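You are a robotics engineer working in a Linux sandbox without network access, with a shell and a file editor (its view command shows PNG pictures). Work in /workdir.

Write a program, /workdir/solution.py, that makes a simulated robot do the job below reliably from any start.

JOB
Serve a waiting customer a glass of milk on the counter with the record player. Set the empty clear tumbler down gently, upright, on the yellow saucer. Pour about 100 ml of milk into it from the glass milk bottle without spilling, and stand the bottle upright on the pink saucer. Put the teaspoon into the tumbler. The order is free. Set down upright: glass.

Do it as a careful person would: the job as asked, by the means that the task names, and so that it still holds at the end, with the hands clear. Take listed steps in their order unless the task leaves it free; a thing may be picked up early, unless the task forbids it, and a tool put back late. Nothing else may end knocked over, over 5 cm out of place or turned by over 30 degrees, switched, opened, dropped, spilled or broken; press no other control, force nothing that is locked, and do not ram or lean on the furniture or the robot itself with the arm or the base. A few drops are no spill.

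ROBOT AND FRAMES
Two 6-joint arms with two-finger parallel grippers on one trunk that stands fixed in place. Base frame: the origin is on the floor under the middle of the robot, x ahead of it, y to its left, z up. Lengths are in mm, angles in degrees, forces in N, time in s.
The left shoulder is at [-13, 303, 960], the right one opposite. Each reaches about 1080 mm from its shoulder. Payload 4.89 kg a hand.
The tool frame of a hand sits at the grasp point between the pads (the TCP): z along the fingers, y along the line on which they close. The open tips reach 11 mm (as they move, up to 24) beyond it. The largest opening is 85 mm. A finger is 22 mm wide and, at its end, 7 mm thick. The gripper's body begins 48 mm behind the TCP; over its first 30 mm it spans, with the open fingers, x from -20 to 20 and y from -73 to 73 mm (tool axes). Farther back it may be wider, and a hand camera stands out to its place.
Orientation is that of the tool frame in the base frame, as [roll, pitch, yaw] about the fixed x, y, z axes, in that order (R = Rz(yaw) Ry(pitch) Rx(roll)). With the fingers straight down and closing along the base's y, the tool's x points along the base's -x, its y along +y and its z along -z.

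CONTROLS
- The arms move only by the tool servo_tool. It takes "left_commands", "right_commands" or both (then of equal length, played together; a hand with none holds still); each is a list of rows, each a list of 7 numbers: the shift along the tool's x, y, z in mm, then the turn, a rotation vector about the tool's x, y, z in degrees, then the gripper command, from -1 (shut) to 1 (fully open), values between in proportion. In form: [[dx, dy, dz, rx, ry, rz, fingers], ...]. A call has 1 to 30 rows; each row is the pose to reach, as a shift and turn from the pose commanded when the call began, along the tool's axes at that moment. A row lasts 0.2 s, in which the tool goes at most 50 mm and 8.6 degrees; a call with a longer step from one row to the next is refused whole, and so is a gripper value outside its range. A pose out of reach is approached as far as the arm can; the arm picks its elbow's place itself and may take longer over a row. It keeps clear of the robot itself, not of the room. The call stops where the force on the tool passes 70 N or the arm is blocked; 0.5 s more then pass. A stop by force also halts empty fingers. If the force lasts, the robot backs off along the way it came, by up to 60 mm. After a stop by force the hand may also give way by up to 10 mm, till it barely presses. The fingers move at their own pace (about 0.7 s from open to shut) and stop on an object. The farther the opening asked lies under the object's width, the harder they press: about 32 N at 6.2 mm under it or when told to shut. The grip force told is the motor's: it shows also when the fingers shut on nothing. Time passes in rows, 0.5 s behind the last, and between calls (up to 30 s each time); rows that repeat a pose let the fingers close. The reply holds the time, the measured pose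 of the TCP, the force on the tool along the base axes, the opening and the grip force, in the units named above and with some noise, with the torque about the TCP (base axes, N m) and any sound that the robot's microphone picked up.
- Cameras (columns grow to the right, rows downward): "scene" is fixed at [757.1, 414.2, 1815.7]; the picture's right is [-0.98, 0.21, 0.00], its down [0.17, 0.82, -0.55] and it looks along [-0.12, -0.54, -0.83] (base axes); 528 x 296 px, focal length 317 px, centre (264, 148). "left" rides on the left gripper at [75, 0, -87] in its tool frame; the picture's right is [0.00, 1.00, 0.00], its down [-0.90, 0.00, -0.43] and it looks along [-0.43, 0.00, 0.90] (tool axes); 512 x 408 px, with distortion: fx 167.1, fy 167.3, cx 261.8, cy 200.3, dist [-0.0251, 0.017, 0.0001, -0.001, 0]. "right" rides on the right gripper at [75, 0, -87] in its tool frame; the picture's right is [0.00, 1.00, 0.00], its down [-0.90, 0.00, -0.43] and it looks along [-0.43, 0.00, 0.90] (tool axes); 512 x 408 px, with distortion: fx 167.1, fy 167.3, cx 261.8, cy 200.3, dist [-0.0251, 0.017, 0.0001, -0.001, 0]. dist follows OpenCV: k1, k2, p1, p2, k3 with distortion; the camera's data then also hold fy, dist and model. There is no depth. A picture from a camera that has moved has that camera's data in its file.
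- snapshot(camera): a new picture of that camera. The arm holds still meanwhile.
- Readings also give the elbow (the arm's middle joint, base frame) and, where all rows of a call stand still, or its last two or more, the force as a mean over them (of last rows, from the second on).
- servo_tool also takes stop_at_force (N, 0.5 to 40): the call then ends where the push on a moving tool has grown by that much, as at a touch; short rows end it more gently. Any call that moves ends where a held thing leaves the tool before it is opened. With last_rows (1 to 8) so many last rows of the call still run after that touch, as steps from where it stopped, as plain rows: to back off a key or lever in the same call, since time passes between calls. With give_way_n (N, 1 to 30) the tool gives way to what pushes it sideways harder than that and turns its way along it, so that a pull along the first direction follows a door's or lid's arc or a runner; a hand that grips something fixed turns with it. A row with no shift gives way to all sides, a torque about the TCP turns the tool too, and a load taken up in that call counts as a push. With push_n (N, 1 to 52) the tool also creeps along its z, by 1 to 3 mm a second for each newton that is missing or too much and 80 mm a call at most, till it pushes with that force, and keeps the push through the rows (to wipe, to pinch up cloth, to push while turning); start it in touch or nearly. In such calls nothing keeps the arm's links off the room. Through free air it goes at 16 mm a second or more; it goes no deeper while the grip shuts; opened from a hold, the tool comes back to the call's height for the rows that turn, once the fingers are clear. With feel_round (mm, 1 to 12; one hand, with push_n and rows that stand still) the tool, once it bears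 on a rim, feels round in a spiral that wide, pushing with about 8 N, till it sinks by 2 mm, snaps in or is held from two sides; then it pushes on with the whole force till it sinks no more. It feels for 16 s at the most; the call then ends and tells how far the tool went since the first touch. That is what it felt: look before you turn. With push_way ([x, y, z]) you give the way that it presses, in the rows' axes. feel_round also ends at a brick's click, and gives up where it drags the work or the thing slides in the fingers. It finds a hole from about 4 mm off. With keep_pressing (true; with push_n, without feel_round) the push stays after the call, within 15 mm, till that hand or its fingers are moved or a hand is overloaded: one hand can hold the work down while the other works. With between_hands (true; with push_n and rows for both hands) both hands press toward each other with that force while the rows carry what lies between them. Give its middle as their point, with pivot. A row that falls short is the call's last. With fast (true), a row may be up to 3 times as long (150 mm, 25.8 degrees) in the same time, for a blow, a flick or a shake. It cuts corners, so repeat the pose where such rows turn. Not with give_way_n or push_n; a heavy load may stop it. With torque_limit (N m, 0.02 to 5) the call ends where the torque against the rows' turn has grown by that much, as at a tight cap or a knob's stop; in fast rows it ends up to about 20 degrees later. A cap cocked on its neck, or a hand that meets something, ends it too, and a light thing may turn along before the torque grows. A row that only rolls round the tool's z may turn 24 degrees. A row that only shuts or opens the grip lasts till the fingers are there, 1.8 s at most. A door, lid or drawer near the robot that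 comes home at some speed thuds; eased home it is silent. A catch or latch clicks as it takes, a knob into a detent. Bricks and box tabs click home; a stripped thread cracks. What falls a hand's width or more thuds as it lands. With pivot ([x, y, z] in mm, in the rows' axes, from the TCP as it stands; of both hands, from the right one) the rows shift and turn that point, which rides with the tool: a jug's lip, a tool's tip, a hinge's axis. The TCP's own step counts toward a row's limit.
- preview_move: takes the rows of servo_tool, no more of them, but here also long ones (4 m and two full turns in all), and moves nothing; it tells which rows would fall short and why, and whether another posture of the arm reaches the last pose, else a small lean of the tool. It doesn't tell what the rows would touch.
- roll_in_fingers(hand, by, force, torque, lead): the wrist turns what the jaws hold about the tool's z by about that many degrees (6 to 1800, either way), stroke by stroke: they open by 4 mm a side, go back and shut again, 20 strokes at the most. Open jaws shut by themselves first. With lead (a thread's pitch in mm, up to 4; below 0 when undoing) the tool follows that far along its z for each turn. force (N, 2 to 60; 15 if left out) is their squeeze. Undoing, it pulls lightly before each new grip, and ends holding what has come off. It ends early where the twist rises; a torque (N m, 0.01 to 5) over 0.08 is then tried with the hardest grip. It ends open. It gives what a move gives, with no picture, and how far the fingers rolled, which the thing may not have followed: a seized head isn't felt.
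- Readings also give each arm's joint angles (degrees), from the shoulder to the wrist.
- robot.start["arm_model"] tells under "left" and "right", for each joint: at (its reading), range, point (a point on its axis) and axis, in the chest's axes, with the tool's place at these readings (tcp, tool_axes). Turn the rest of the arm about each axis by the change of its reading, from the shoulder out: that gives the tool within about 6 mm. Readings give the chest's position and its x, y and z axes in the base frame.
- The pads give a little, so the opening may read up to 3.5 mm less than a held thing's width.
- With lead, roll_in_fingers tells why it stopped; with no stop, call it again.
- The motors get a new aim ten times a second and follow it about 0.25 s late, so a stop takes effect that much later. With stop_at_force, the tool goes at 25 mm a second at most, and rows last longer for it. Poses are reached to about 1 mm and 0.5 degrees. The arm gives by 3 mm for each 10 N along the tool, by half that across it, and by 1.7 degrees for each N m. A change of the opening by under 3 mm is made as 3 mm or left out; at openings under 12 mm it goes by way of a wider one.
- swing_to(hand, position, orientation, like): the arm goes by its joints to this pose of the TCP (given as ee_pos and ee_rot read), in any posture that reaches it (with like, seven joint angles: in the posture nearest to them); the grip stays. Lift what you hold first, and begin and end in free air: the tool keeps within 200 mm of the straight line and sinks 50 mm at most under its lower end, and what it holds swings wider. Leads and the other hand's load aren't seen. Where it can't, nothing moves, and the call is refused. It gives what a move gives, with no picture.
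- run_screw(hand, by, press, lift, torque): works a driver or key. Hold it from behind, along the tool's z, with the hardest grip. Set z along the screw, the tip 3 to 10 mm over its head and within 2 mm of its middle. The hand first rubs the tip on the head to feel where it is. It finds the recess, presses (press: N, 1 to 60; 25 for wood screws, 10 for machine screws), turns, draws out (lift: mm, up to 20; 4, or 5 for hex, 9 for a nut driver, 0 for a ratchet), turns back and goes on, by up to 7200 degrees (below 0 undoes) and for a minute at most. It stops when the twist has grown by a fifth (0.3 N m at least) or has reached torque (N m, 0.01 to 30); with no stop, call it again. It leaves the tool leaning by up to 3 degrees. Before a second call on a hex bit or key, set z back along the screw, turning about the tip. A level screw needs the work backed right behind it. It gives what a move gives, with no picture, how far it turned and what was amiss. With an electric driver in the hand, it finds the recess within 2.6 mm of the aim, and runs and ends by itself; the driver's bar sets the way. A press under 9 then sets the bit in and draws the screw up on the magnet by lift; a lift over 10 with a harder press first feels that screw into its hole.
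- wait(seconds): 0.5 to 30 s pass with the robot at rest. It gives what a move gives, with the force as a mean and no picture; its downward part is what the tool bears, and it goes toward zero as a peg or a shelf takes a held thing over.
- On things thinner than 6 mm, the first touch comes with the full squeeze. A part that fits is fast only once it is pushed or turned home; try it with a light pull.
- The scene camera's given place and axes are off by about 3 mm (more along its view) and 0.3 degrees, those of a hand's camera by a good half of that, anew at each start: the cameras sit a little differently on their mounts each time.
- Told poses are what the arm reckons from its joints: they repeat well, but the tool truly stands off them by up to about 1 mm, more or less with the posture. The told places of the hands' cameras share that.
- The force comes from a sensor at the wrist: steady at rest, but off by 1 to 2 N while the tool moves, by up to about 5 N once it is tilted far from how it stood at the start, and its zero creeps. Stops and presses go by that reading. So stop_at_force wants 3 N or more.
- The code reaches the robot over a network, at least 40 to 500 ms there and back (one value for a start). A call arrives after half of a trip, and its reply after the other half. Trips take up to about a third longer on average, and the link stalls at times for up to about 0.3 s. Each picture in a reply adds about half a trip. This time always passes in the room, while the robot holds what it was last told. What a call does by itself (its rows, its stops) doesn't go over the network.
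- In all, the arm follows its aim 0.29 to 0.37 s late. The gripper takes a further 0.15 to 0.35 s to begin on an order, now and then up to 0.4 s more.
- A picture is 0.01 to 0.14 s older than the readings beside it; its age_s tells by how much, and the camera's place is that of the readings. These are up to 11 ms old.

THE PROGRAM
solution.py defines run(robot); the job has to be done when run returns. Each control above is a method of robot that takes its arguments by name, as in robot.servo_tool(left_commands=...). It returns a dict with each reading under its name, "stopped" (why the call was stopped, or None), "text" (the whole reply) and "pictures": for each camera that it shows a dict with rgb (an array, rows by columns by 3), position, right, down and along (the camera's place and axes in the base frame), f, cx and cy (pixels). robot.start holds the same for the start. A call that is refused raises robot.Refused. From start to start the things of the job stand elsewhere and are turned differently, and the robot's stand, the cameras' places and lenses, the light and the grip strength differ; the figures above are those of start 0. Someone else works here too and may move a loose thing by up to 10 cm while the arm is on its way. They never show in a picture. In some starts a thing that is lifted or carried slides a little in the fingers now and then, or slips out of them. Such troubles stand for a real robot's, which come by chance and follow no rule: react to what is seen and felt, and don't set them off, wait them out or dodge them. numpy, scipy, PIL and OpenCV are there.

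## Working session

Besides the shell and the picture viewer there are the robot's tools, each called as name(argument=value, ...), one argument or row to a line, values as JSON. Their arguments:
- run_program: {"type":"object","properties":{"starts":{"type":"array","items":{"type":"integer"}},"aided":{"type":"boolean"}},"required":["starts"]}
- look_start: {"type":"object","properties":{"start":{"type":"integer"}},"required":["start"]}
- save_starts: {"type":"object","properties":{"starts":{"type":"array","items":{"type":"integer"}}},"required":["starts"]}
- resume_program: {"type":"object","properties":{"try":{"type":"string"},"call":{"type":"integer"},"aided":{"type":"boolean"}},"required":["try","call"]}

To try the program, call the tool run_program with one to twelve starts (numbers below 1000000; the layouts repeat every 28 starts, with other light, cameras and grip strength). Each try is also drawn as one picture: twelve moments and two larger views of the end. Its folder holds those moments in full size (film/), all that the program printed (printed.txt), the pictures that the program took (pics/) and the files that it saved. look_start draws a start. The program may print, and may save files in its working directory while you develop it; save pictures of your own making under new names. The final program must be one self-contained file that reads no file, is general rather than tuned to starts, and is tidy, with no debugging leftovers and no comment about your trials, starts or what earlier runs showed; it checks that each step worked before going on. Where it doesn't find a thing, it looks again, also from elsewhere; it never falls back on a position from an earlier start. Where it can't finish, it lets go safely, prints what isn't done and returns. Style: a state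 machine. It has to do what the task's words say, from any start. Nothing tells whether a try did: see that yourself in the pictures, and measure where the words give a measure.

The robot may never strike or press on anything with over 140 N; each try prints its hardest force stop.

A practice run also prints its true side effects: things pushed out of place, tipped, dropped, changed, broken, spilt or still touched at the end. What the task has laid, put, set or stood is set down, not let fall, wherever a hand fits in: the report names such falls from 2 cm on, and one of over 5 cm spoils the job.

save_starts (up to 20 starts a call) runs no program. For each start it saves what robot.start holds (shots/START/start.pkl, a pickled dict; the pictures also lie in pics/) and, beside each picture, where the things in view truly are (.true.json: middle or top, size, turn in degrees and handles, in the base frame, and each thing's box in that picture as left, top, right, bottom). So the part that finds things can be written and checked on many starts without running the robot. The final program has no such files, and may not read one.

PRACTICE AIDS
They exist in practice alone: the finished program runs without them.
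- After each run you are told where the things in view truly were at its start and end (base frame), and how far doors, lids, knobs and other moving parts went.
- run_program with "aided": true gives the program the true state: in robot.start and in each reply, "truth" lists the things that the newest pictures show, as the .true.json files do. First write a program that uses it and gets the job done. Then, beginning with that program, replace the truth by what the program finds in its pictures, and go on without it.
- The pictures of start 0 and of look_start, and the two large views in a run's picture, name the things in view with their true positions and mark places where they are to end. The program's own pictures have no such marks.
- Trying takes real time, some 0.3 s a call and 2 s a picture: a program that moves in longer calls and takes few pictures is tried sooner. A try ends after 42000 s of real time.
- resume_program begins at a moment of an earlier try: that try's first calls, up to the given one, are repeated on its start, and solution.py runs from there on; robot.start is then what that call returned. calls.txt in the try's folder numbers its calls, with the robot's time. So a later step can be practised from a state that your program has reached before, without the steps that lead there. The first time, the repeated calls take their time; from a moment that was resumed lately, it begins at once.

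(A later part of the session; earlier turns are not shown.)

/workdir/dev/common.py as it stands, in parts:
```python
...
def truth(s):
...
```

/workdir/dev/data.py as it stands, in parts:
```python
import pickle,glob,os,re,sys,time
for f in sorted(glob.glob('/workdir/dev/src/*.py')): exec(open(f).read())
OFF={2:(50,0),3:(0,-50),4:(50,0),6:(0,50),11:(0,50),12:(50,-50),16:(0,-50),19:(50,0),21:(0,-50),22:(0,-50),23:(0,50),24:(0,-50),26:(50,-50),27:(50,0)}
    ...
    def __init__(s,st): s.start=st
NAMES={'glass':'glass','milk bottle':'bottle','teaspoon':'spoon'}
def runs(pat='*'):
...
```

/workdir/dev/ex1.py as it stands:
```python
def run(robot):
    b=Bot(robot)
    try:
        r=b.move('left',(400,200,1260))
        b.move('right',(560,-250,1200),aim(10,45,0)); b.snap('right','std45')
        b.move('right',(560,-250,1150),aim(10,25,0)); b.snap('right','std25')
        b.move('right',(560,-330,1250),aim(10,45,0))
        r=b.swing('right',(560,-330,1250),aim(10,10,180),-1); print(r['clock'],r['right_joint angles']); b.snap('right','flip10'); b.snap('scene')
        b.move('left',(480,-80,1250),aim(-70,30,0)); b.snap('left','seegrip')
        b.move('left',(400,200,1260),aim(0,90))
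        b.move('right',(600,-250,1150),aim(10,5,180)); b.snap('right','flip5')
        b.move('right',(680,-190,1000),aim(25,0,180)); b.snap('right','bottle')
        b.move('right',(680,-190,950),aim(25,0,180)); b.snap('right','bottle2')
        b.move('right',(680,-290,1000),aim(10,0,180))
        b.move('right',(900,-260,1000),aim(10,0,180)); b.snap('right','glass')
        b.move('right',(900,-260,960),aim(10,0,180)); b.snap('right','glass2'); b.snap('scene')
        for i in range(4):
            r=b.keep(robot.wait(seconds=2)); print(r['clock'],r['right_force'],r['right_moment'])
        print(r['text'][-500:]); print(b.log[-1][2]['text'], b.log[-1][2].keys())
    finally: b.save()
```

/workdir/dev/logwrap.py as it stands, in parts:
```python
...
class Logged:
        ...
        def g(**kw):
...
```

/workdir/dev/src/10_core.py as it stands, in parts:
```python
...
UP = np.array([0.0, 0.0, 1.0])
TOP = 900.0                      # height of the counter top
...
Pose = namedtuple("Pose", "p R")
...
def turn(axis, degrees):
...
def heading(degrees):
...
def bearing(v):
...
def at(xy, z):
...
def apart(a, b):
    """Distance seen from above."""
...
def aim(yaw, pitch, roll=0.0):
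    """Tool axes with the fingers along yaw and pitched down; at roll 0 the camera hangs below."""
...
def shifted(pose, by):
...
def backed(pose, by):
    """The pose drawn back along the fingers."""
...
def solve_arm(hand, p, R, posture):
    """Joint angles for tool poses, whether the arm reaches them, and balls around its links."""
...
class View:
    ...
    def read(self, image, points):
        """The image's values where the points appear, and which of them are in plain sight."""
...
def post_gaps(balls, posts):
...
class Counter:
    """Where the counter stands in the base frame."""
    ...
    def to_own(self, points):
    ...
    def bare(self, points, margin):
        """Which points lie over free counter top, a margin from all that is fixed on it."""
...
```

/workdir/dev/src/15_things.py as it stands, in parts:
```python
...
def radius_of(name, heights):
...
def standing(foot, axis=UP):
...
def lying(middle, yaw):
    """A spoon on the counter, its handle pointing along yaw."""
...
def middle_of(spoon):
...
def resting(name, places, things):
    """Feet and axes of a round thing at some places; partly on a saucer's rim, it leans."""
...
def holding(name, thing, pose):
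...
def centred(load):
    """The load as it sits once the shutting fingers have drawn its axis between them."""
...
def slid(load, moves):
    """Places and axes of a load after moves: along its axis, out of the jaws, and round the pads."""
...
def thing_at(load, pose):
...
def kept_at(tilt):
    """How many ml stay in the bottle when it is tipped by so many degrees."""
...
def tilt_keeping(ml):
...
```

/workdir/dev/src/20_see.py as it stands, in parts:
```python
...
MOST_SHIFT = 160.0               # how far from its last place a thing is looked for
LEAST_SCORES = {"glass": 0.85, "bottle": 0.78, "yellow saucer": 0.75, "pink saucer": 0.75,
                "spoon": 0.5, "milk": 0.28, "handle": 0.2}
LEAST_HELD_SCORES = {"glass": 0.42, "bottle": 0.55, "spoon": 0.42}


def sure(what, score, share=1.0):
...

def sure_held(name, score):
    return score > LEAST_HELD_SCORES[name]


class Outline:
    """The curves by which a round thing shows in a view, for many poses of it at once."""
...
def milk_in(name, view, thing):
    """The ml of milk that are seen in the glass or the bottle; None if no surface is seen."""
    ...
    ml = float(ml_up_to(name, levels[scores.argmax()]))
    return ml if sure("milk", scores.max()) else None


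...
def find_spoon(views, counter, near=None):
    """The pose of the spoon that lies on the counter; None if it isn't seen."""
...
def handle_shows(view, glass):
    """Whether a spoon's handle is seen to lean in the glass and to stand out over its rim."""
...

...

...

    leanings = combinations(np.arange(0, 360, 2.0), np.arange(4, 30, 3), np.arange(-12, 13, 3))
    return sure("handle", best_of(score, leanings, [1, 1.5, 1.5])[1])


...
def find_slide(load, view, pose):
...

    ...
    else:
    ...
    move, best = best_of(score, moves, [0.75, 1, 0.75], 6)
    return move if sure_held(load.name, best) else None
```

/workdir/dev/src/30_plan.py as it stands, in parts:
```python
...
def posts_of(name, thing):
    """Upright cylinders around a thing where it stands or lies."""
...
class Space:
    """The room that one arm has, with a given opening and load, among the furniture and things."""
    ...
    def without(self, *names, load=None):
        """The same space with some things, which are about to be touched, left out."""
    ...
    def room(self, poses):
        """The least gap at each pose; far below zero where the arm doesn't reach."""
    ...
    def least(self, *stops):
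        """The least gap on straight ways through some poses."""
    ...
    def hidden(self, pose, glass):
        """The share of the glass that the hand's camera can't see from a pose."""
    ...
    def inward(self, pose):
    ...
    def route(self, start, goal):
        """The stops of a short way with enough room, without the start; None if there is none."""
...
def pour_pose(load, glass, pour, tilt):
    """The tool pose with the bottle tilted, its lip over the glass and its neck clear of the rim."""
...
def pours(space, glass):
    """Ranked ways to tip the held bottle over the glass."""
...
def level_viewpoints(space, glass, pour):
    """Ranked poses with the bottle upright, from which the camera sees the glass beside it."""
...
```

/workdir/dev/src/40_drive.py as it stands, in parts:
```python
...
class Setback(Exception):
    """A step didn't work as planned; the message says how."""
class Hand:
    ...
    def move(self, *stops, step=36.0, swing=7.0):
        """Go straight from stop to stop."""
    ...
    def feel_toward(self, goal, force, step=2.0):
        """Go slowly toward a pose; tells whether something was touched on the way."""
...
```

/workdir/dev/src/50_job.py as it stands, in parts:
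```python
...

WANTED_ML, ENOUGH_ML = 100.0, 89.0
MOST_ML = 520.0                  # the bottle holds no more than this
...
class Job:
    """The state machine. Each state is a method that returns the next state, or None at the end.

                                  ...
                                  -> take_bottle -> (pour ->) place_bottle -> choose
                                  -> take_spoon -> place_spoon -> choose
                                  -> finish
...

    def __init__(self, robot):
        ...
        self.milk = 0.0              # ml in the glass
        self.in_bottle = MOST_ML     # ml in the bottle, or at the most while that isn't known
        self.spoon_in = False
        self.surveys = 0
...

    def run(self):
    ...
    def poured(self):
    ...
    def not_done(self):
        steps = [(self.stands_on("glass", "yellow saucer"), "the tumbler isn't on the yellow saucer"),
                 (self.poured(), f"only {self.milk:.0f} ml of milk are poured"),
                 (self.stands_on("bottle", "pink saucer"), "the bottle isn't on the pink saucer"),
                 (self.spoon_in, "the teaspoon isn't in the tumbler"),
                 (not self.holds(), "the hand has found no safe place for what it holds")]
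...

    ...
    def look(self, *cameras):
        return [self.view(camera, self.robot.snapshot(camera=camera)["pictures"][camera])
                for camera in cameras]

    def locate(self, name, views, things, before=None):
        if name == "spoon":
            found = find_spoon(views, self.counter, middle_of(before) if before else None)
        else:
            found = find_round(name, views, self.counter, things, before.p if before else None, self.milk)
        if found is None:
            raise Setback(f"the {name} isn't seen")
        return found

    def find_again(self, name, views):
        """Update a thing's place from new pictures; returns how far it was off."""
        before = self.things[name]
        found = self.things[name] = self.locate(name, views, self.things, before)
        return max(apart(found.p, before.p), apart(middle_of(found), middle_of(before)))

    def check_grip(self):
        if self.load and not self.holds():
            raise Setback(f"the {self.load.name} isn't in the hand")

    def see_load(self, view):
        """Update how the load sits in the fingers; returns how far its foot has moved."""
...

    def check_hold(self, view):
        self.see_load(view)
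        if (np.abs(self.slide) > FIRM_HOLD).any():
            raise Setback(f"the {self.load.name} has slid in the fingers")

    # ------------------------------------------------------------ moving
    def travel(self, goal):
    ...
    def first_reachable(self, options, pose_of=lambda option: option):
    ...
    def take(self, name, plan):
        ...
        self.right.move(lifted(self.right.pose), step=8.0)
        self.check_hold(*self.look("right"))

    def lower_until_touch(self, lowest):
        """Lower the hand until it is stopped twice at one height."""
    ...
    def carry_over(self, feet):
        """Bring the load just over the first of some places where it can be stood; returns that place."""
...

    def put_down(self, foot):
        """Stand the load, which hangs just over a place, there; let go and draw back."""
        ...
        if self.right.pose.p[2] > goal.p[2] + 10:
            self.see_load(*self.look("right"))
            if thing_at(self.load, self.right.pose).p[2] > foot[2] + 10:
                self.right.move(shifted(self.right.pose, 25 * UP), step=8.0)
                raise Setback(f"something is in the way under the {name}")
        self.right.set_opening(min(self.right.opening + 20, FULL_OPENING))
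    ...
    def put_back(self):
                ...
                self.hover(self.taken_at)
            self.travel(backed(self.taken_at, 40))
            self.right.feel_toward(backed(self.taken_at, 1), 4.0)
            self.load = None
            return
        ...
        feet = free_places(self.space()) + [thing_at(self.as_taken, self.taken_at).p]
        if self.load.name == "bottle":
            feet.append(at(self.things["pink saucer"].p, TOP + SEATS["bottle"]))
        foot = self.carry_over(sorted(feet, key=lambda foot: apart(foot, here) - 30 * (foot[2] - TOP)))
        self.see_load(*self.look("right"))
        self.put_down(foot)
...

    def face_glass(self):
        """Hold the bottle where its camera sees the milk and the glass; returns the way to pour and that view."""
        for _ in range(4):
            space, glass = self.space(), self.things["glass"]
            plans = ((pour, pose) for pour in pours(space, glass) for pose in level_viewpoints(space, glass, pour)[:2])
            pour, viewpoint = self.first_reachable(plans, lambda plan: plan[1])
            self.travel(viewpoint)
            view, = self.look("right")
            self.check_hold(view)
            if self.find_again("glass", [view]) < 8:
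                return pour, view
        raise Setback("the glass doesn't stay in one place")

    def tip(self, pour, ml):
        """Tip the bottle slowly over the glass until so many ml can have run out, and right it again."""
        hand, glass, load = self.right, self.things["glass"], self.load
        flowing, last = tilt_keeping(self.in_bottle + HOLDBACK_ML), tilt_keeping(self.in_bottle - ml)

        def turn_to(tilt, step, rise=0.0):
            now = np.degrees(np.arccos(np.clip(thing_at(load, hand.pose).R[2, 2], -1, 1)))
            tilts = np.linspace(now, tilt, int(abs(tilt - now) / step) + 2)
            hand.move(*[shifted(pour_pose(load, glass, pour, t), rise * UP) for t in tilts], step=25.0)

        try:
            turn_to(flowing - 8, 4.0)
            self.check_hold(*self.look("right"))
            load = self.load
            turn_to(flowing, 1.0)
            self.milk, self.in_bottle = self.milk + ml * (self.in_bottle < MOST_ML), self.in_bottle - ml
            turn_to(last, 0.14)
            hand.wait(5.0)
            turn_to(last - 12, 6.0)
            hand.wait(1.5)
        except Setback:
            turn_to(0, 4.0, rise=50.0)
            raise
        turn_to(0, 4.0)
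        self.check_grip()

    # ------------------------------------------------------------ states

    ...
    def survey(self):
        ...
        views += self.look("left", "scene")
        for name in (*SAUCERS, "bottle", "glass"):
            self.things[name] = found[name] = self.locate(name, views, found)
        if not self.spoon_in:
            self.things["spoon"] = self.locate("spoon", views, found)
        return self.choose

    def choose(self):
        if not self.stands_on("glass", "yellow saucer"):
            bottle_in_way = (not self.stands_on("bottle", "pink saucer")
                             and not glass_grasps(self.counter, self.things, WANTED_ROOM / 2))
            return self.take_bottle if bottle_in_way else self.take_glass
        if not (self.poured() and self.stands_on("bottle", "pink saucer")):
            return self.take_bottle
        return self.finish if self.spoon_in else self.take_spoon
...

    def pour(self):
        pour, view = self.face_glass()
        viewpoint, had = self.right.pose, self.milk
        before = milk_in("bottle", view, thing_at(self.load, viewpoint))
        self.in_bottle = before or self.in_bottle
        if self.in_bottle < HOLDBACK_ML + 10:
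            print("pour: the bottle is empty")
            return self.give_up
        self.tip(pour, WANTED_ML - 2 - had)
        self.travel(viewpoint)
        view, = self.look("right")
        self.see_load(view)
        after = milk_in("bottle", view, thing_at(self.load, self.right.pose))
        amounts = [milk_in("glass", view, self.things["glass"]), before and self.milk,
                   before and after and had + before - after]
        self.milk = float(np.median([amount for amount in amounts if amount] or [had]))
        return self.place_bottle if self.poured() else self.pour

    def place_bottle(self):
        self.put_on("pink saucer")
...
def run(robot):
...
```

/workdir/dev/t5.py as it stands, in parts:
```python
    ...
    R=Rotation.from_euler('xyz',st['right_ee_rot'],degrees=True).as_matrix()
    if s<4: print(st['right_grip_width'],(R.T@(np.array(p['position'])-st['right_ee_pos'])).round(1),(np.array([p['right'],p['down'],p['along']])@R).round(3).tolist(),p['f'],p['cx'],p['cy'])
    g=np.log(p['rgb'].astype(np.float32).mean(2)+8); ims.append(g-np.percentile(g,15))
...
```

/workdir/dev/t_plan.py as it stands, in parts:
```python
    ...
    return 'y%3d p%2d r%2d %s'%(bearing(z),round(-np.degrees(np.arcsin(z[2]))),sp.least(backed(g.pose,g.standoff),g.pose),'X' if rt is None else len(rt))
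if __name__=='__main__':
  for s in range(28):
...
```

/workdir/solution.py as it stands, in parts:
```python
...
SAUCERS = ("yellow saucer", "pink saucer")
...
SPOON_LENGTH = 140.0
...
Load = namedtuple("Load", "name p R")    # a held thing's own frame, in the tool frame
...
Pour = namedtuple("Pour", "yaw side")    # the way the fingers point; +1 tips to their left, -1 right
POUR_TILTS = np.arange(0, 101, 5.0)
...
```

```bash
cd /workdir/dev; export OMP_NUM_THREADS=1 OPENBLAS_NUM_THREADS=1
python - <<'E'
def rep(a,b):
    global s
    assert s.count(a)==1,(s.count(a),a)
    s=s.replace(a,b)
p='src/20_see.py'; s=open(p).read()
rep('''LEAST_SCORES = {"glass": 0.85, "bottle": 0.78, "yellow saucer": 0.75, "pink saucer": 0.75,
                "spoon": 0.5, "milk": 0.28, "handle": 0.2}
LEAST_HELD_SCORES = {"glass": 0.42, "bottle": 0.55, "spoon": 0.42}
''','''LEAST_SCORES = {"glass": 0.85, "bottle": 0.78, "spoon": 0.5, "yellow saucer": 0.75, "pink saucer": 0.75,
                "held glass": 0.42, "held bottle": 0.55, "held spoon": 0.42,
                "milk in glass": 0.34, "milk in bottle": 0.27, "spoon in glass": 0.2}
''')
rep('''def sure_held(name, score):
    return score > LEAST_HELD_SCORES[name]


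''','')
rep('sure_held(load.name, best)','sure(f"held {load.name}", best)')
rep('sure("milk", scores.max())','sure(f"milk in {name}", scores.max())')
rep('sure("handle",','sure("spoon in glass",')
open(p,'w').write(s)

p='src/50_job.py'; s=open(p).read()
rep('''        self.in_bottle = MOST_ML     # ml in the bottle, or at the most while that isn't known
''','''        self.full = None             # ml seen in the bottle before pouring
        self.kept = MOST_ML          # the most that it still holds, going by how far it was tipped
''')
rep('''    def locate(self, name, views, things, before=None):
        if name == "spoon":
            found = find_spoon(views, self.counter, middle_of(before) if before else None)
        else:
            found = find_round(name, views, self.counter, things, before.p if before else None, self.milk)
        if found is None:
            raise Setback(f"the {name} isn't seen")
        return found

    def find_again(self, name, views):
        """Update a thing's place from new pictures; returns how far it was off."""
        before = self.things[name]
        found = self.things[name] = self.locate(name, views, self.things, before)
''','''    def find_again(self, name, views):
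        """Update a thing's place from new pictures; returns how far it was off."""
        before = self.things[name]
        found = (find_spoon(views, self.counter, middle_of(before)) if name == "spoon"
                 else find_round(name, views, self.counter, self.things, before.p, self.milk))
        if found is None:
            raise Setback(f"the {name} isn't where it was")
        self.things[name] = found
''')
rep('''        for name in (*SAUCERS, "bottle", "glass"):
            self.things[name] = found[name] = self.locate(name, views, found)
        if not self.spoon_in:
            self.things["spoon"] = self.locate("spoon", views, found)
        return self.choose
''','''        for name in (*SAUCERS, "bottle", "glass"):
            found[name] = find_round(name, views, self.counter, found, milk=self.milk)
            if found[name] is None:
                raise Setback(f"the {name} isn't seen")
            self.things[name] = found[name]
        spoon = None if self.spoon_in else find_spoon(views, self.counter)
        if spoon is None and not self.spoon_in:
            self.spoon_in = self.poured() and any(handle_shows(view, found["glass"]) for view in views)
            if not self.spoon_in:
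                raise Setback("the spoon isn't seen")
        self.things["spoon"] = spoon or standing(found["glass"].p)
        return self.choose
''')
rep('''    def check_hold(self, view):
        self.see_load(view)
        if''','''    def check_hold(self):
        if''')
rep('''        self.check_hold(*self.look("right"))

    def lower''','''        self.see_load(*self.look("right"))
        self.check_hold()

    def lower''')
rep('''            self.travel(backed(self.taken_at, 40))
            self.right.feel_toward(backed(self.taken_at, 1), 4.0)
''','''            self.travel(backed(self.taken_at, 40 + SPOON_LENGTH * abs(self.load.R[2, 2])))
            self.right.feel_toward(backed(self.taken_at, 1), 4.0, step=3.0)
''')
rep('''        if self.load.name == "bottle":
            feet.append(at(self.things["pink saucer"].p, TOP + SEATS["bottle"]))
        foot = self.carry_over(sorted(feet, key=lambda foot: apart(foot, here) - 30 * (foot[2] - TOP)))
''','''        foot = self.carry_over(sorted(feet, key=lambda foot: apart(foot, here)))
''')
a=s.index('    def face_glass'); b=s.index('    # ------------------------------------------------------------ states')
s=s[:a]+'''    def face_glass(self):
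        """Hold the bottle where the camera sees its milk and the glass; returns the way to pour from there."""
        for _ in range(4):
            space, glass = self.space(), self.things["glass"]
            plans = ((pour, pose) for pour in pours(space, glass)
                     for pose in level_viewpoints(space, glass, pour)[:2])
            pour, viewpoint = self.first_reachable(plans, lambda plan: plan[1])
            self.travel(viewpoint)
            views = self.look("right")
            self.see_load(*views)
            if self.find_again("glass", views) < 8:
                self.gauge(*views)
                return pour
        raise Setback("the glass doesn't stay in one place")

    def gauge(self, view):
        """Update the ml in the glass, from its level and from what the bottle has lost."""
        in_bottle = milk_in("bottle", view, thing_at(self.load, self.right.pose))
        if self.kept < MOST_ML:
            in_glass, lost = milk_in("glass", view, self.things["glass"]), (self.full or 0) - self.kept
            if in_glass:
                self.milk = (in_glass + lost) / 2 if abs(in_glass - lost) < 20 else in_glass
            elif not in_bottle or abs(in_bottle - self.kept) < 20:
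                self.milk = max(self.milk, lost)
        if not self.milk:
            self.full = in_bottle

    def tip(self, pour, content, keep):
        """Tip the bottle slowly over the glass until it keeps only so many ml, and right it again."""
        hand, glass, load = self.right, self.things["glass"], self.load
        brimming, last = tilt_keeping(content + HOLDBACK_ML), tilt_keeping(keep)

        def turn_to(tilt, step, rise=0.0):
            now = np.degrees(np.arccos(np.clip(thing_at(load, hand.pose).R[2, 2], -1, 1)))
            tilts = np.linspace(now, tilt, int(abs(tilt - now) / step) + 2)
            hand.move(*[shifted(pour_pose(load, glass, pour, t), rise * UP) for t in tilts], step=25.0)

        try:
            turn_to(brimming - 8, 4.0)
            self.see_load(*self.look("right"))
            self.check_hold()
            load, self.kept = self.load, keep
            turn_to(brimming, 1.0)
            turn_to(last, 0.14)
            hand.wait(5.0)
            turn_to(last - 12, 6.0)
            hand.wait(1.5)
        except Setback:
            turn_to(0, 4.0, rise=50.0)
            raise
        turn_to(0, 4.0)

'''+s[b:]
a=s.index('    def pour(self):'); b=s.index('    def place_bottle')
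s=s[:a]+'''    def pour(self):
        pour, viewpoint = self.face_glass(), self.right.pose
        if not self.poured():
            self.check_hold()
            content = min(self.kept, self.full or MOST_ML)
            keep = content - (AIMED_ML - self.milk)
            if keep < HOLDBACK_ML:
                print("pour: there isn't enough milk in the bottle")
                return self.give_up
            self.tip(pour, content, keep)
            self.travel(viewpoint)
            view, = self.look("right")
            self.see_load(view)
            self.gauge(view)
        return self.place_bottle if self.poured() else self.pour

'''+s[b:]
rep('WANTED_ML, ENOUGH_ML = 100.0, 89.0','AIMED_ML, ENOUGH_ML = 98.0, 88.0  # a little under 100, since only a shortfall can be made good')
rep('''        self.check_hold(view)
        if self.find_again("glass", [view]) > 8:
''','''        self.see_load(view)
        self.check_hold()
        if self.find_again("glass", [view]) > 8:
''')
open(p,'w').write(s)
E
cat > fake.py <<'E'
# kinematic stand-in for the robot: tests planner and state machine without pictures
import sys,time,glob,pickle,traceback
from common import truth
for f in sorted(glob.glob('/workdir/dev/src/*.py')): exec(compile(open(f).read(),f,'exec'))
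np.set_printoptions(precision=1,suppress=True,linewidth=200)
OFF={2:(50,0),3:(0,-50),4:(50,0),6:(0,50),11:(0,50),12:(50,-50),16:(0,-50),19:(50,0),21:(0,-50),22:(0,-50),23:(0,50),24:(0,-50),26:(50,-50),27:(50,0)}
def true_counter(s):
    s%=28
    if s==20: o=turn(UP,-45)@[560,370,0]; return Counter(o[0],o[1],-45)
    a=OFF.get(s,(0,0)); return Counter(560+a[0],70+a[1],0)
def true_things(s):
    th=truth(s%28); c=true_counter(s); g=lambda n:[t for t in th if t['name']==n]
    sa=sorted(g('saucer'),key=lambda t:c.to_own(t['centre'])[1]); sp=g('teaspoon')[0]; S=lambda t:standing(at(t['centre'],TOP))
    return {'glass':S(g('glass')[0]),'bottle':S(g('milk bottle')[0]),'yellow saucer':S(sa[0]),'pink saucer':S(sa[-1]),'spoon':lying(sp['centre'],sp['yaw']+180)}
class World:
    Refused=KeyError
    def __init__(w,s,seed):
        w.rng=np.random.default_rng(seed*100+s); w.c=true_counter(s); w.th=true_things(s); st=pickle.load(open(f'/workdir/shots/{s%28}/start.pkl','rb'))
        w.P={h:Pose(np.array(st[h+'_ee_pos'],float),Rotation.from_euler('xyz',st[h+'_ee_rot'],degrees=True).as_matrix()) for h in('left','right')}
        w.post=1; w.open=85.; w.load=None; w.t=0; w.bottle=w.rng.uniform(250,330); w.milk=0; w.ev=[]; w.spoon_in=False; w.pics=0; w.worst=(99,'')
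        w.mover=w.rng.choice(list(w.th)) if seed and w.rng.random()<.6 else None; w.slides=(w.rng.random()<.5)*2 if seed else 0
        w.start=w.reply(None); w.start['pictures']={k:None for k in('left','right','scene')}
    def reply(w,stop):
        r={'stopped':stop}
        for h,P in w.P.items():
            r[h+'_ee_pos']=P.p; r[h+'_ee_rot']=Rotation.from_matrix(P.R).as_euler('xyz',degrees=True); r[h+'_grip_width']=w.open if h=='right' else 85; r[h+'_joint angles']=[0,0,0,0,0,90*(w.post if h=='right' else 1),0]
        return r
    def move_thing(w,n):
        for _ in range(200):
            d=w.rng.uniform(60,100)*heading(w.rng.uniform(0,360)); T=shifted(w.th[n],d); ps=np.array(posts_of(n,T)); b=np.c_[ps[:,:2],np.full(len(ps),TOP+5),ps[:,2]]
            others=np.array([p for k,t in w.th.items() if k!=n for p in posts_of(k,t)],float)
            if all(w.c.bare(x[:3],x[3]+8) for x in b) and post_gaps(b,others).min()>10: w.th[n]=T; w.ev.append(f'moved {n} {d[:2]}'); return
    def servo_tool(w,left_commands=None,right_commands=None,stop_at_force=None):
        h='left' if left_commands else 'right'; rows=np.array(left_commands or right_commands); O=w.P[h]; assert len(rows)<=30; w.t+=.7
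        for row in rows:
            N=Pose(O.p+O.R@row[:3],O.R@Rotation.from_rotvec(row[3:6],degrees=True).as_matrix()); P=w.P[h]; w.t+=.2
            assert np.linalg.norm(N.p-P.p)<=50 and Rotation.from_matrix(P.R.T@N.R).magnitude()<=np.radians(8.6)
            if h=='left': w.P[h]=N; continue
            st=[f.name for f in traceback.extract_stack()[-6:-2]]
            if not solve_arm('right',*N,w.post)[1]: w.ev.append(f'UNREACHABLE {st}')
            if stop_at_force and N.p[2]<P.p[2]:
                if w.load and w.load.name!='spoon':
                    f=thing_at(w.load,N).p
                    if f[2]<resting(w.load.name,f[None,:2],w.th)[0][0,2]: return w.reply('touch')
                elif N.R[2,2]<-.99 and N.p[2]<TOP+23.5: return w.reply('touch')
            w.P[h]=N; want=(row[6]+1)*42.5
            if w.load and want>w.open+3:
                T=thing_at(w.load,N); n=w.load.name; w.load=None
                if n=='spoon' and apart(T.p,w.th['glass'].p)<25: w.spoon_in=True
                elif n=='spoon': w.th[n]=lying(middle_of(T),bearing(T.R[:,2]))
                else: f,a=resting(n,T.p[None,:2],w.th); w.th[n]=standing(f[0],a[0])
            if not w.load:
                if want==0 and w.open>0:
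                    for n in('glass','bottle','spoon'):
                        if n in w.th:
                            L=holding(n,w.th[n],N); s=-L.p@L.R[:,2]
                            if np.linalg.norm(L.p+s*L.R[:,2])<22 and 0<s<180: w.load=centred(L); del w.th[n]; want=9 if n=='spoon' else 2*float(radius_of(n,s))-1
                w.open=want
            if w.mover in w.th and np.linalg.norm(w.th[w.mover].p+45*UP-N.p)<170: w.move_thing(w.mover); w.mover=None
            if w.load and w.slides and w.load.name!='spoon' and not stop_at_force and w.rng.random()<.012 and thing_at(w.load,N).R[2,2]>.5:
                w.slides-=1; m=np.array([[min(w.rng.uniform(5,25 if w.load.name=='glass' else 45),max(0,thing_at(w.load,N).p[2]-TOP-15)),0,w.rng.normal()*3]]); p,R=slid(w.load,m); w.load=Load(w.load.name,p[0],R[0]); w.ev.append(f'slide {w.load.name} {m[0]} in {st[-3:]}')
            if w.load and w.load.name=='bottle':
                T=thing_at(w.load,N); k=kept_at(max(5,np.degrees(np.arccos(min(1,T.R[2,2])))))
                if k<w.bottle: w.milk+=w.bottle-k; w.bottle=k
            if not stop_at_force and not {'put_down','take','place_spoon'}&set(st[-3:]) and 'tip' not in st:
                r=Space(w.c,w.th,'right',w.post,w.open,w.load).room([N])[0]; w.worst=min(w.worst,(round(r,1),str(st[-3:])))
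        return w.reply(None)
    def swing_to(w,hand,position,like,orientation):
        w.P[hand]=Pose(np.array(position),Rotation.from_euler('xyz',orientation,degrees=True).as_matrix()); w.post=1 if like[5]>0 else -1; w.t+=4; return w.reply(None)
    def wait(w,seconds): w.t+=seconds; return w.reply(None)
W=None
def _round(name,views,counter,things,near=None,milk=0): return shifted(W.th[name],W.rng.normal(size=3)*[1,1,0]) if name in W.th else None
def _slide(load,view,pose):
    r=least_squares(lambda m:np.r_[slid(load,m[None])[0][0]-W.load.p,50*(slid(load,m[None])[1][0][:,2]-W.load.R[:,2])],[0,0,0.]); return r.x+W.rng.normal(size=3)*.7
from scipy.optimize import least_squares
find_round=_round; find_spoon=lambda v,c,near=None:W.th.get('spoon'); find_slide=_slide; handle_shows=lambda v,g:W.spoon_in
milk_in=lambda n,v,t:(W.bottle if n=='bottle' else W.milk) or None
find_counter=lambda v:W.c; refine_counter=lambda v,c,a,b:c; camera_shift=lambda v,p:np.zeros(3)
Job.view=lambda s,c,p:None
def _look(s,*c): W.pics+=len(c); return [None]*len(c)
Job.look=_look
def one(s,seed):
    global W,print
    W=World(s,seed); j=Job(W); out=[]; t=time.time(); print=lambda *a:out.append(' '.join(map(str,a)))
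    tip=j.tip; j.tip=lambda pour,*a:(out.append('pour %d/%d hid %.2f'%(pour.yaw,pour.side,j.space().hidden(j.right.pose,j.things['glass']))),tip(pour,*a))
    take=j.take; j.take=lambda n,p:(out.append(p.__name__[:-7]),take(n,p))
    try: j.run()
    except Exception: out.append(traceback.format_exc())
    del print
    ok=not j.not_done() and W.spoon_in
    print(s,seed,'OK ' if ok else 'FAIL','t%d p%d cpu%d'%(W.t,W.pics,time.time()-t),'ml %.0f'%W.milk,W.worst if W.worst[0]<3 else W.worst[0],'|',' / '.join(o for o in out if not o.startswith('Served')),'|',*W.ev[:4],flush=True)
    return j
if __name__=='__main__':
    for seed in eval(sys.argv[1]):
        for s in eval(sys.argv[2]): one(s,seed)
E
(timeout 550 python fake.py "[0]" "range(0,14)" > f1.txt 2>&1 & timeout 550 python fake.py "[0]" "range(14,28)" > f2.txt 2>&1; wait); cut -c1-420 f1.txt f2.txt
```

```text
0 0 OK  t156 p29 cpu4 ml 98 24.7 | glass / body / pour 23/1 hid 0.00 / spoon |
/workdir/dev/src/40_drive.py:44: UserWarning: Gimbal lock detected. Setting third angle to zero since it is not possible to uniquely determine all angles.
  self.reply = self.robot.servo_tool(**{f"{self.name}_commands": rows}, **options)
1 0 OK  t162 p29 cpu2 ml 98 25.1 | glass / body / pour 16/1 hid 0.04 / spoon |
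2 0 OK  t157 p29 cpu2 ml 98 24.7 | glass / body / pour 17/1 hid 0.00 / spoon |
3 0 OK  t158 p29 cpu2 ml 98 26.0 | glass / body / pour 19/1 hid 0.08 / spoon | UNREACHABLE ['<lambda>', 'take', 'feel_toward', '<genexpr>'] UNREACHABLE ['take_bottle', '<lambda>', 'take', 'set_opening']
4 0 OK  t155 p29 cpu2 ml 98 22.3 | glass / body / pour 13/1 hid 0.00 / spoon |
5 0 OK  t162 p29 cpu2 ml 98 22.2 | glass / body / pour 20/1 hid 0.58 / spoon |
6 0 OK  t153 p29 cpu2 ml 98 25.4 | glass / body / pour 24/1 hid 0.00 / spoon |
7 0 OK  t153 p29 cpu2 ml 98 24.2 | glass / body / pour 14/1 hid 0.12 / spoon |
8 0 OK  t180 p37 cpu4 ml 98 14.0 | glass / neck / body / pour 12/1 hid 0.29 / spoon |
9 0 OK  t154 p30 cpu3 ml 98 26.6 | glass / body / pour 12/-1 hid 0.00 / spoon |
10 0 OK  t155 p29 cpu2 ml 98 22.8 | glass / body / pour 19/1 hid 0.00 / spoon |
11 0 OK  t158 p29 cpu3 ml 98 21.7 | glass / body / pour 26/1 hid 0.00 / spoon |
12 0 OK  t153 p29 cpu1 ml 98 16.2 | glass / body / pour 11/1 hid 0.04 / spoon |
13 0 OK  t152 p29 cpu2 ml 98 24.8 | glass / body / pour 16/1 hid 0.04 / spoon |
14 0 OK  t154 p29 cpu4 ml 98 12.4 | glass / body / pour 22/1 hid 0.00 / spoon |
15 0 OK  t154 p29 cpu3 ml 98 24.3 | glass / body / pour 25/1 hid 0.00 / spoon |
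16 0 OK  t154 p29 cpu2 ml 98 23.7 | glass / body / pour 12/1 hid 0.00 / spoon |
/workdir/dev/src/40_drive.py:44: UserWarning: Gimbal lock detected. Setting third angle to zero since it is not possible to uniquely determine all angles.
  self.reply = self.robot.servo_tool(**{f"{self.name}_commands": rows}, **options)
17 0 OK  t155 p30 cpu2 ml 98 13.3 | glass / body / pour 17/1 hid 0.04 / spoon |
18 0 OK  t498 p92 cpu9 ml 98 21.5 | glass / body / pour: there is no room for the hand / body / pour: there is no room for the hand / body / pour: there is no room for the hand / body / pour: there is no room for the hand / body / pour: there is no room for the hand / body / pour: there is no room for the hand / body / pour: there is no room for the hand / body / pour 15/1 hid 0.00 / spoon |
19 0 OK  t156 p29 cpu2 ml 98 25.3 | glass / body / pour 19/1 hid 0.00 / spoon |
20 0 OK  t157 p29 cpu3 ml 98 13.4 | glass / body / pour -7/1 hid 0.12 / spoon |
21 0 OK  t156 p29 cpu2 ml 98 26.6 | glass / body / pour 9/1 hid 0.04 / spoon |
22 0 OK  t152 p29 cpu2 ml 98 24.7 | glass / body / pour 0/-1 hid 0.04 / spoon |
23 0 OK  t155 p29 cpu2 ml 98 24.7 | glass / body / pour 25/1 hid 0.00 / spoon |
24 0 OK  t155 p29 cpu2 ml 98 22.7 | glass / body / pour 19/1 hid 0.00 / spoon |
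25 0 OK  t156 p29 cpu2 ml 98 24.1 | glass / body / pour 21/1 hid 0.00 / spoon |
26 0 OK  t150 p29 cpu2 ml 98 9.1 | glass / body / pour 15/1 hid 0.04 / spoon |
27 0 OK  t156 p29 cpu2 ml 98 24.3 | glass / body / pour 21/1 hid 0.00 / spoon |
```

```bash
cd /workdir/dev; export OMP_NUM_THREADS=1 OPENBLAS_NUM_THREADS=1
sed -i 's/^import sys,time,glob,pickle,traceback/import sys,time,glob,pickle,traceback,warnings; warnings.simplefilter("ignore")/' fake.py
cat > t21.py <<'E'
import fake; from fake import *
class Stop(Exception): pass
for s in (18,5,8):
    fake.W=W=World(s,0); j=Job(W); st=j.find_room
    while st!=j.pour: st=st()
    c=j.counter; print(s,{k:c.to_own(v.p)[:2] for k,v in j.things.items()},'hand',c.to_own(j.right.pose.p),bearing(j.right.pose.R[:,2]),j.right.pose.R[2,2])
    sp=j.space(); g=j.things['glass']; print('start room',sp.least(j.right.pose))
    for pour in pours(sp,g)[:10]:
        vp=level_viewpoints(sp,g,pour); up=pour_pose(j.load,g,pour,0)
        print(pour,len(vp),vp and (c.to_own(vp[0].p),round(sp.hidden(vp[0],g),2),round(sp.least(vp[0])),bool(sp.route(j.right.pose,vp[0]))),c.to_own(up.p),bool(sp.route(j.right.pose,up)))
    for d in (0,30,60,100,150,200,280):
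        print(d,[round(sp.least(shifted(j.right.pose,d*sp.inward(j.right.pose)+h*UP))) for h in (0,25,50,80,110,150,180,220)])
E
python t21.py
```

```text
18 {'yellow saucer': array([ 193.9, -161. ]), 'pink saucer': array([89. , 58.9]), 'spoon': array([ 328.6, -346. ]), 'glass': array([ 192.6, -160.2])} hand [ 360.  -178.2 1028. ] 45.101626361353546 -0.1736481776669303
start room 27.267198123360572
0 [27, 52, 71, 93, 78, 63, 37, -1000]
30 [27, 52, 67, 70, 82, 78, 58, 29]
60 [25, 43, 44, 47, 63, 95, 72, 32]
100 [13, 14, 14, 21, 46, 84, 83, 52]
150 [-4, -4, -4, 12, 42, 82, 112, 93]
200 [10, 10, 10, 18, 44, 83, 113, 137]
280 [27, 52, 70, 72, 84, 110, 134, 167]
5 {'yellow saucer': array([ 163.8, -238.6]), 'pink saucer': array([97.1, 50.1]), 'spoon': array([ 119.4, -418.1]), 'glass': array([ 162.9, -237.6])} hand [ 494.7 -337.2 1016. ] -1.2482558129378825 -0.1736481776669303
start room 28.238224726096746
Pour(yaw=np.float64(20.845595112324038), side=1) 6 (array([  59.7, -423.7, 1076.8]), np.float64(0.58), 43, True) [ 195.  -329.4 1036.8] True
Pour(yaw=np.float64(25.845595112324038), side=1) 4 (array([ 157.3, -392.7, 1106.8]), np.float64(0.88), 30, True) [ 202.9 -326.2 1036.8] True
Pour(yaw=np.float64(10.845595112324038), side=-1) 48 (array([  -0.8,  -88.5, 1026.8]), np.float64(0.0), 39, True) [ 142.  -142.6 1036.8] True
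Pour(yaw=np.float64(15.845595112324038), side=-1) 48 (array([ -13.1, -103.3, 1026.8]), np.float64(0.0), 39, True) [ 133.8 -144.8 1036.8] True
Pour(yaw=np.float64(30.845595112324038), side=1) 5 (array([ 170.8, -392.6, 1106.8]), np.float64(0.83), 30, True) [ 210.4 -322.4 1036.8] True
Pour(yaw=np.float64(5.8455951123240375), side=-1) 48 (array([  12.9,  -74.8, 1026.8]), np.float64(0.0), 39, True) [ 150.3 -141.2 1036.8] True
Pour(yaw=np.float64(20.845595112324038), side=-1) 48 (array([ -24.2, -119.2, 1026.8]), np.float64(0.0), 39, True) [ 125.8 -147.7 1036.8] True
Pour(yaw=np.float64(0.8455951123240375), side=-1) 48 (array([  27.6,  -62.4, 1026.8]), np.float64(0.0), 39, True) [ 158.8 -140.4 1036.8] True
Pour(yaw=np.float64(25.845595112324038), side=-1) 48 (array([ -33.8, -136. , 1026.8]), np.float64(0.0), 39, True) [ 118.1 -151.3 1036.8] True
Pour(yaw=np.float64(-4.1544048876759625), side=-1) 48 (array([  73.3,  -53.4, 1026.8]), np.float64(0.04), 28, True) [ 167.3 -140.4 1036.8] True
0 [28, 33, -1000, -1000, -1000, -1000, -1000, -1000]
30 [28, 29, 36, 58, 60, -1000, -1000, -1000]
60 [24, 24, 32, 56, 83, 66, 36, -1000]
100 [18, 18, 28, 53, 80, 70, 42, 10]
150 [11, 11, 23, 46, 71, 95, 67, 27]
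200 [3, 3, 19, 40, 67, 101, 72, 33]
280 [-9, -7, 16, 27, 53, 92, 113, 92]
8 {'yellow saucer': array([ 225.8, -186.2]), 'pink saucer': array([90.7, 72. ]), 'spoon': array([  29.3, -264.8]), 'glass': array([ 222.5, -184.1])} hand [  83.8   62.2 1023. ] 33.42922750819735 -0.17364817766693033
start room 21.00139718393632
Pour(yaw=np.float64(12.94734127164904), side=1) 38 (array([ 153. , -340.9, 1026.7]), np.float64(0.21), 25, True) [ 241.5 -279.5 1036.7] True
Pour(yaw=np.float64(17.94734127164904), side=1) 33 (array([ 166.9, -346.3, 1026.7]), np.float64(0.25), 24, True) [ 249.7 -277.5 1036.7] True
Pour(yaw=np.float64(7.947341271649041), side=1) 42 (array([ 172. , -349.9, 1026.7]), np.float64(0.12), 20, True) [ 233.1 -280.8 1036.7] True
Pour(yaw=np.float64(22.94734127164904), side=1) 27 (array([ 181.2, -350.6, 1026.7]), np.float64(0.25), 20, True) [ 257.7 -274.7 1036.7] True
Pour(yaw=np.float64(2.947341271649041), side=1) 48 (array([  68.9, -369.4, 1026.7]), np.float64(0.0), 25, True) [ 224.6 -281.3 1036.7] True
Pour(yaw=np.float64(27.94734127164904), side=1) 25 (array([ 195.9, -353.5, 1026.7]), np.float64(0.25), 18, True) [ 265.5 -271.3 1036.7] True
Pour(yaw=np.float64(12.94734127164904), side=-1) 48 (array([  82.5,  -34.5, 1026.7]), np.float64(0.04), 27, True) [ 197.9  -90.  1036.7] True
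Pour(yaw=np.float64(17.94734127164904), side=-1) 48 (array([  70. ,  -47.2, 1026.7]), np.float64(0.0), 35, True) [ 189.8  -92.5 1036.7] True
Pour(yaw=np.float64(-2.052658728350959), side=1) 48 (array([  83.3, -356.4, 1026.7]), np.float64(0.0), 25, True) [ 216.1 -281.1 1036.7] True
Pour(yaw=np.float64(32.94734127164904), side=1) 23 (array([ 232.5, -388.8, 1076.7]), np.float64(0.29), 22, True) [ 272.9 -267.2 1036.7] True
0 [21, 46, 71, 101, 131, 152, 152, 152]
30 [22, 46, 71, 101, 131, 168, 168, 168]
60 [22, 47, 72, 102, 132, 172, 187, 187]
100 [25, 49, 74, 104, 133, 173, 203, 216]
150 [36, 61, 86, 116, 146, 183, 212, 251]
200 [42, 65, 89, 119, 148, 188, 218, 258]
280 [85, 99, 117, 141, 167, 203, 231, 269]
```

```bash
cd /workdir/dev; export OMP_NUM_THREADS=1 OPENBLAS_NUM_THREADS=1
cat > t22.py <<'E'
import fake; from fake import *
c=true_counter(18); th=true_things(18); th['glass']=standing(th['yellow saucer'].p+5*UP); b=th.pop('bottle'); g=th['glass']
print(POUR_TILTS[10:])
for pitch,h,short in [(10,88,3),(0,88,2),(0,100,2),(10,100,3),(18,102,4),(10,112,3)]:
    ld=centred(holding('bottle',b,Pose(b.p+h*UP-short*heading(20),aim(20,pitch,180)))); sp=Space(c,th,'right',-1,79,ld)
    for side in (1,-1):
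        ps=[pour_pose(ld,g,Pour(18,side),t) for t in POUR_TILTS]
        print(pitch,h,side,'others',sp.without('glass',load=ld).room(ps).min().round(),'arm',sp.without().room(ps)[10:].round(),'load',sp.room(ps)[10:].round())
E
python t22.py
```

```text
[ 50.  55.  60.  65.  70.  75.  80.  85.  90.  95. 100.]
10 88 1 others 25.0 arm [14. 13. 11. 16. 20. 23. 26. 28. 30. 31. 32.] load [14. 13.  5.  4.  3.  4.  3.  3.  4.  7. 11.]
10 88 -1 others 20.0 arm [14. 13. 11. 16. 20. 23. 26. 28. 30. 31. 32.] load [14. 13.  5.  4.  3.  4.  3.  3.  4.  7. 11.]
0 88 1 others 25.0 arm [17. 16. 15. 19. 23. 27. 30. 33. 35. 36. 37.] load [17. 13.  5.  4.  3.  4.  3.  3.  4.  7. 11.]
0 88 -1 others 20.0 arm [17. 16. 15. 19. 23. 27. 30. 33. 35. 36. 37.] load [17. 13.  5.  4.  3.  4.  3.  3.  4.  7. 11.]
0 100 1 others 25.0 arm [10.  8.  5.  9. 13. 16. 19. 21. 23. 24. 26.] load [10.  8.  5.  4.  3.  4.  3.  3.  4.  7. 11.]
0 100 -1 others 20.0 arm [10.  8.  5.  9. 13. 16. 19. 21. 23. 24. 26.] load [10.  8.  5.  4.  3.  4.  3.  3.  4.  7. 11.]
10 100 1 others 25.0 arm [ 7.  5.  2.  6. 10. 13. 15. 17. 19. 20. 21.] load [ 7.  5.  2.  4.  3.  4.  3.  3.  4.  7. 11.]
10 100 -1 others 20.0 arm [ 7.  5.  2.  6. 10. 13. 15. 17. 19. 20. 21.] load [ 7.  5.  2.  4.  3.  4.  3.  3.  4.  7. 11.]
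18 102 1 others 25.0 arm [ 4.  1. -1.  2.  5.  8. 10. 12. 13. 14. 16.] load [ 4.  1. -1.  2.  3.  4.  3.  3.  4.  7. 11.]
18 102 -1 others 20.0 arm [ 4.  1. -1.  2.  5.  8. 10. 12. 13. 14. 16.] load [ 4.  1. -1.  2.  3.  4.  3.  3.  4.  7. 11.]
10 112 1 others 25.0 arm [ 4. -2. -6. -3. -0.  2.  5.  7.  9. 10. 11.] load [ 4. -2. -6. -3. -0.  2.  3.  3.  4.  7. 11.]
10 112 -1 others 20.0 arm [ 4. -2. -6. -3. -0.  2.  5.  7.  9. 10. 11.] load [ 4. -2. -6. -3. -0.  2.  3.  3.  4.  7. 11.]
```

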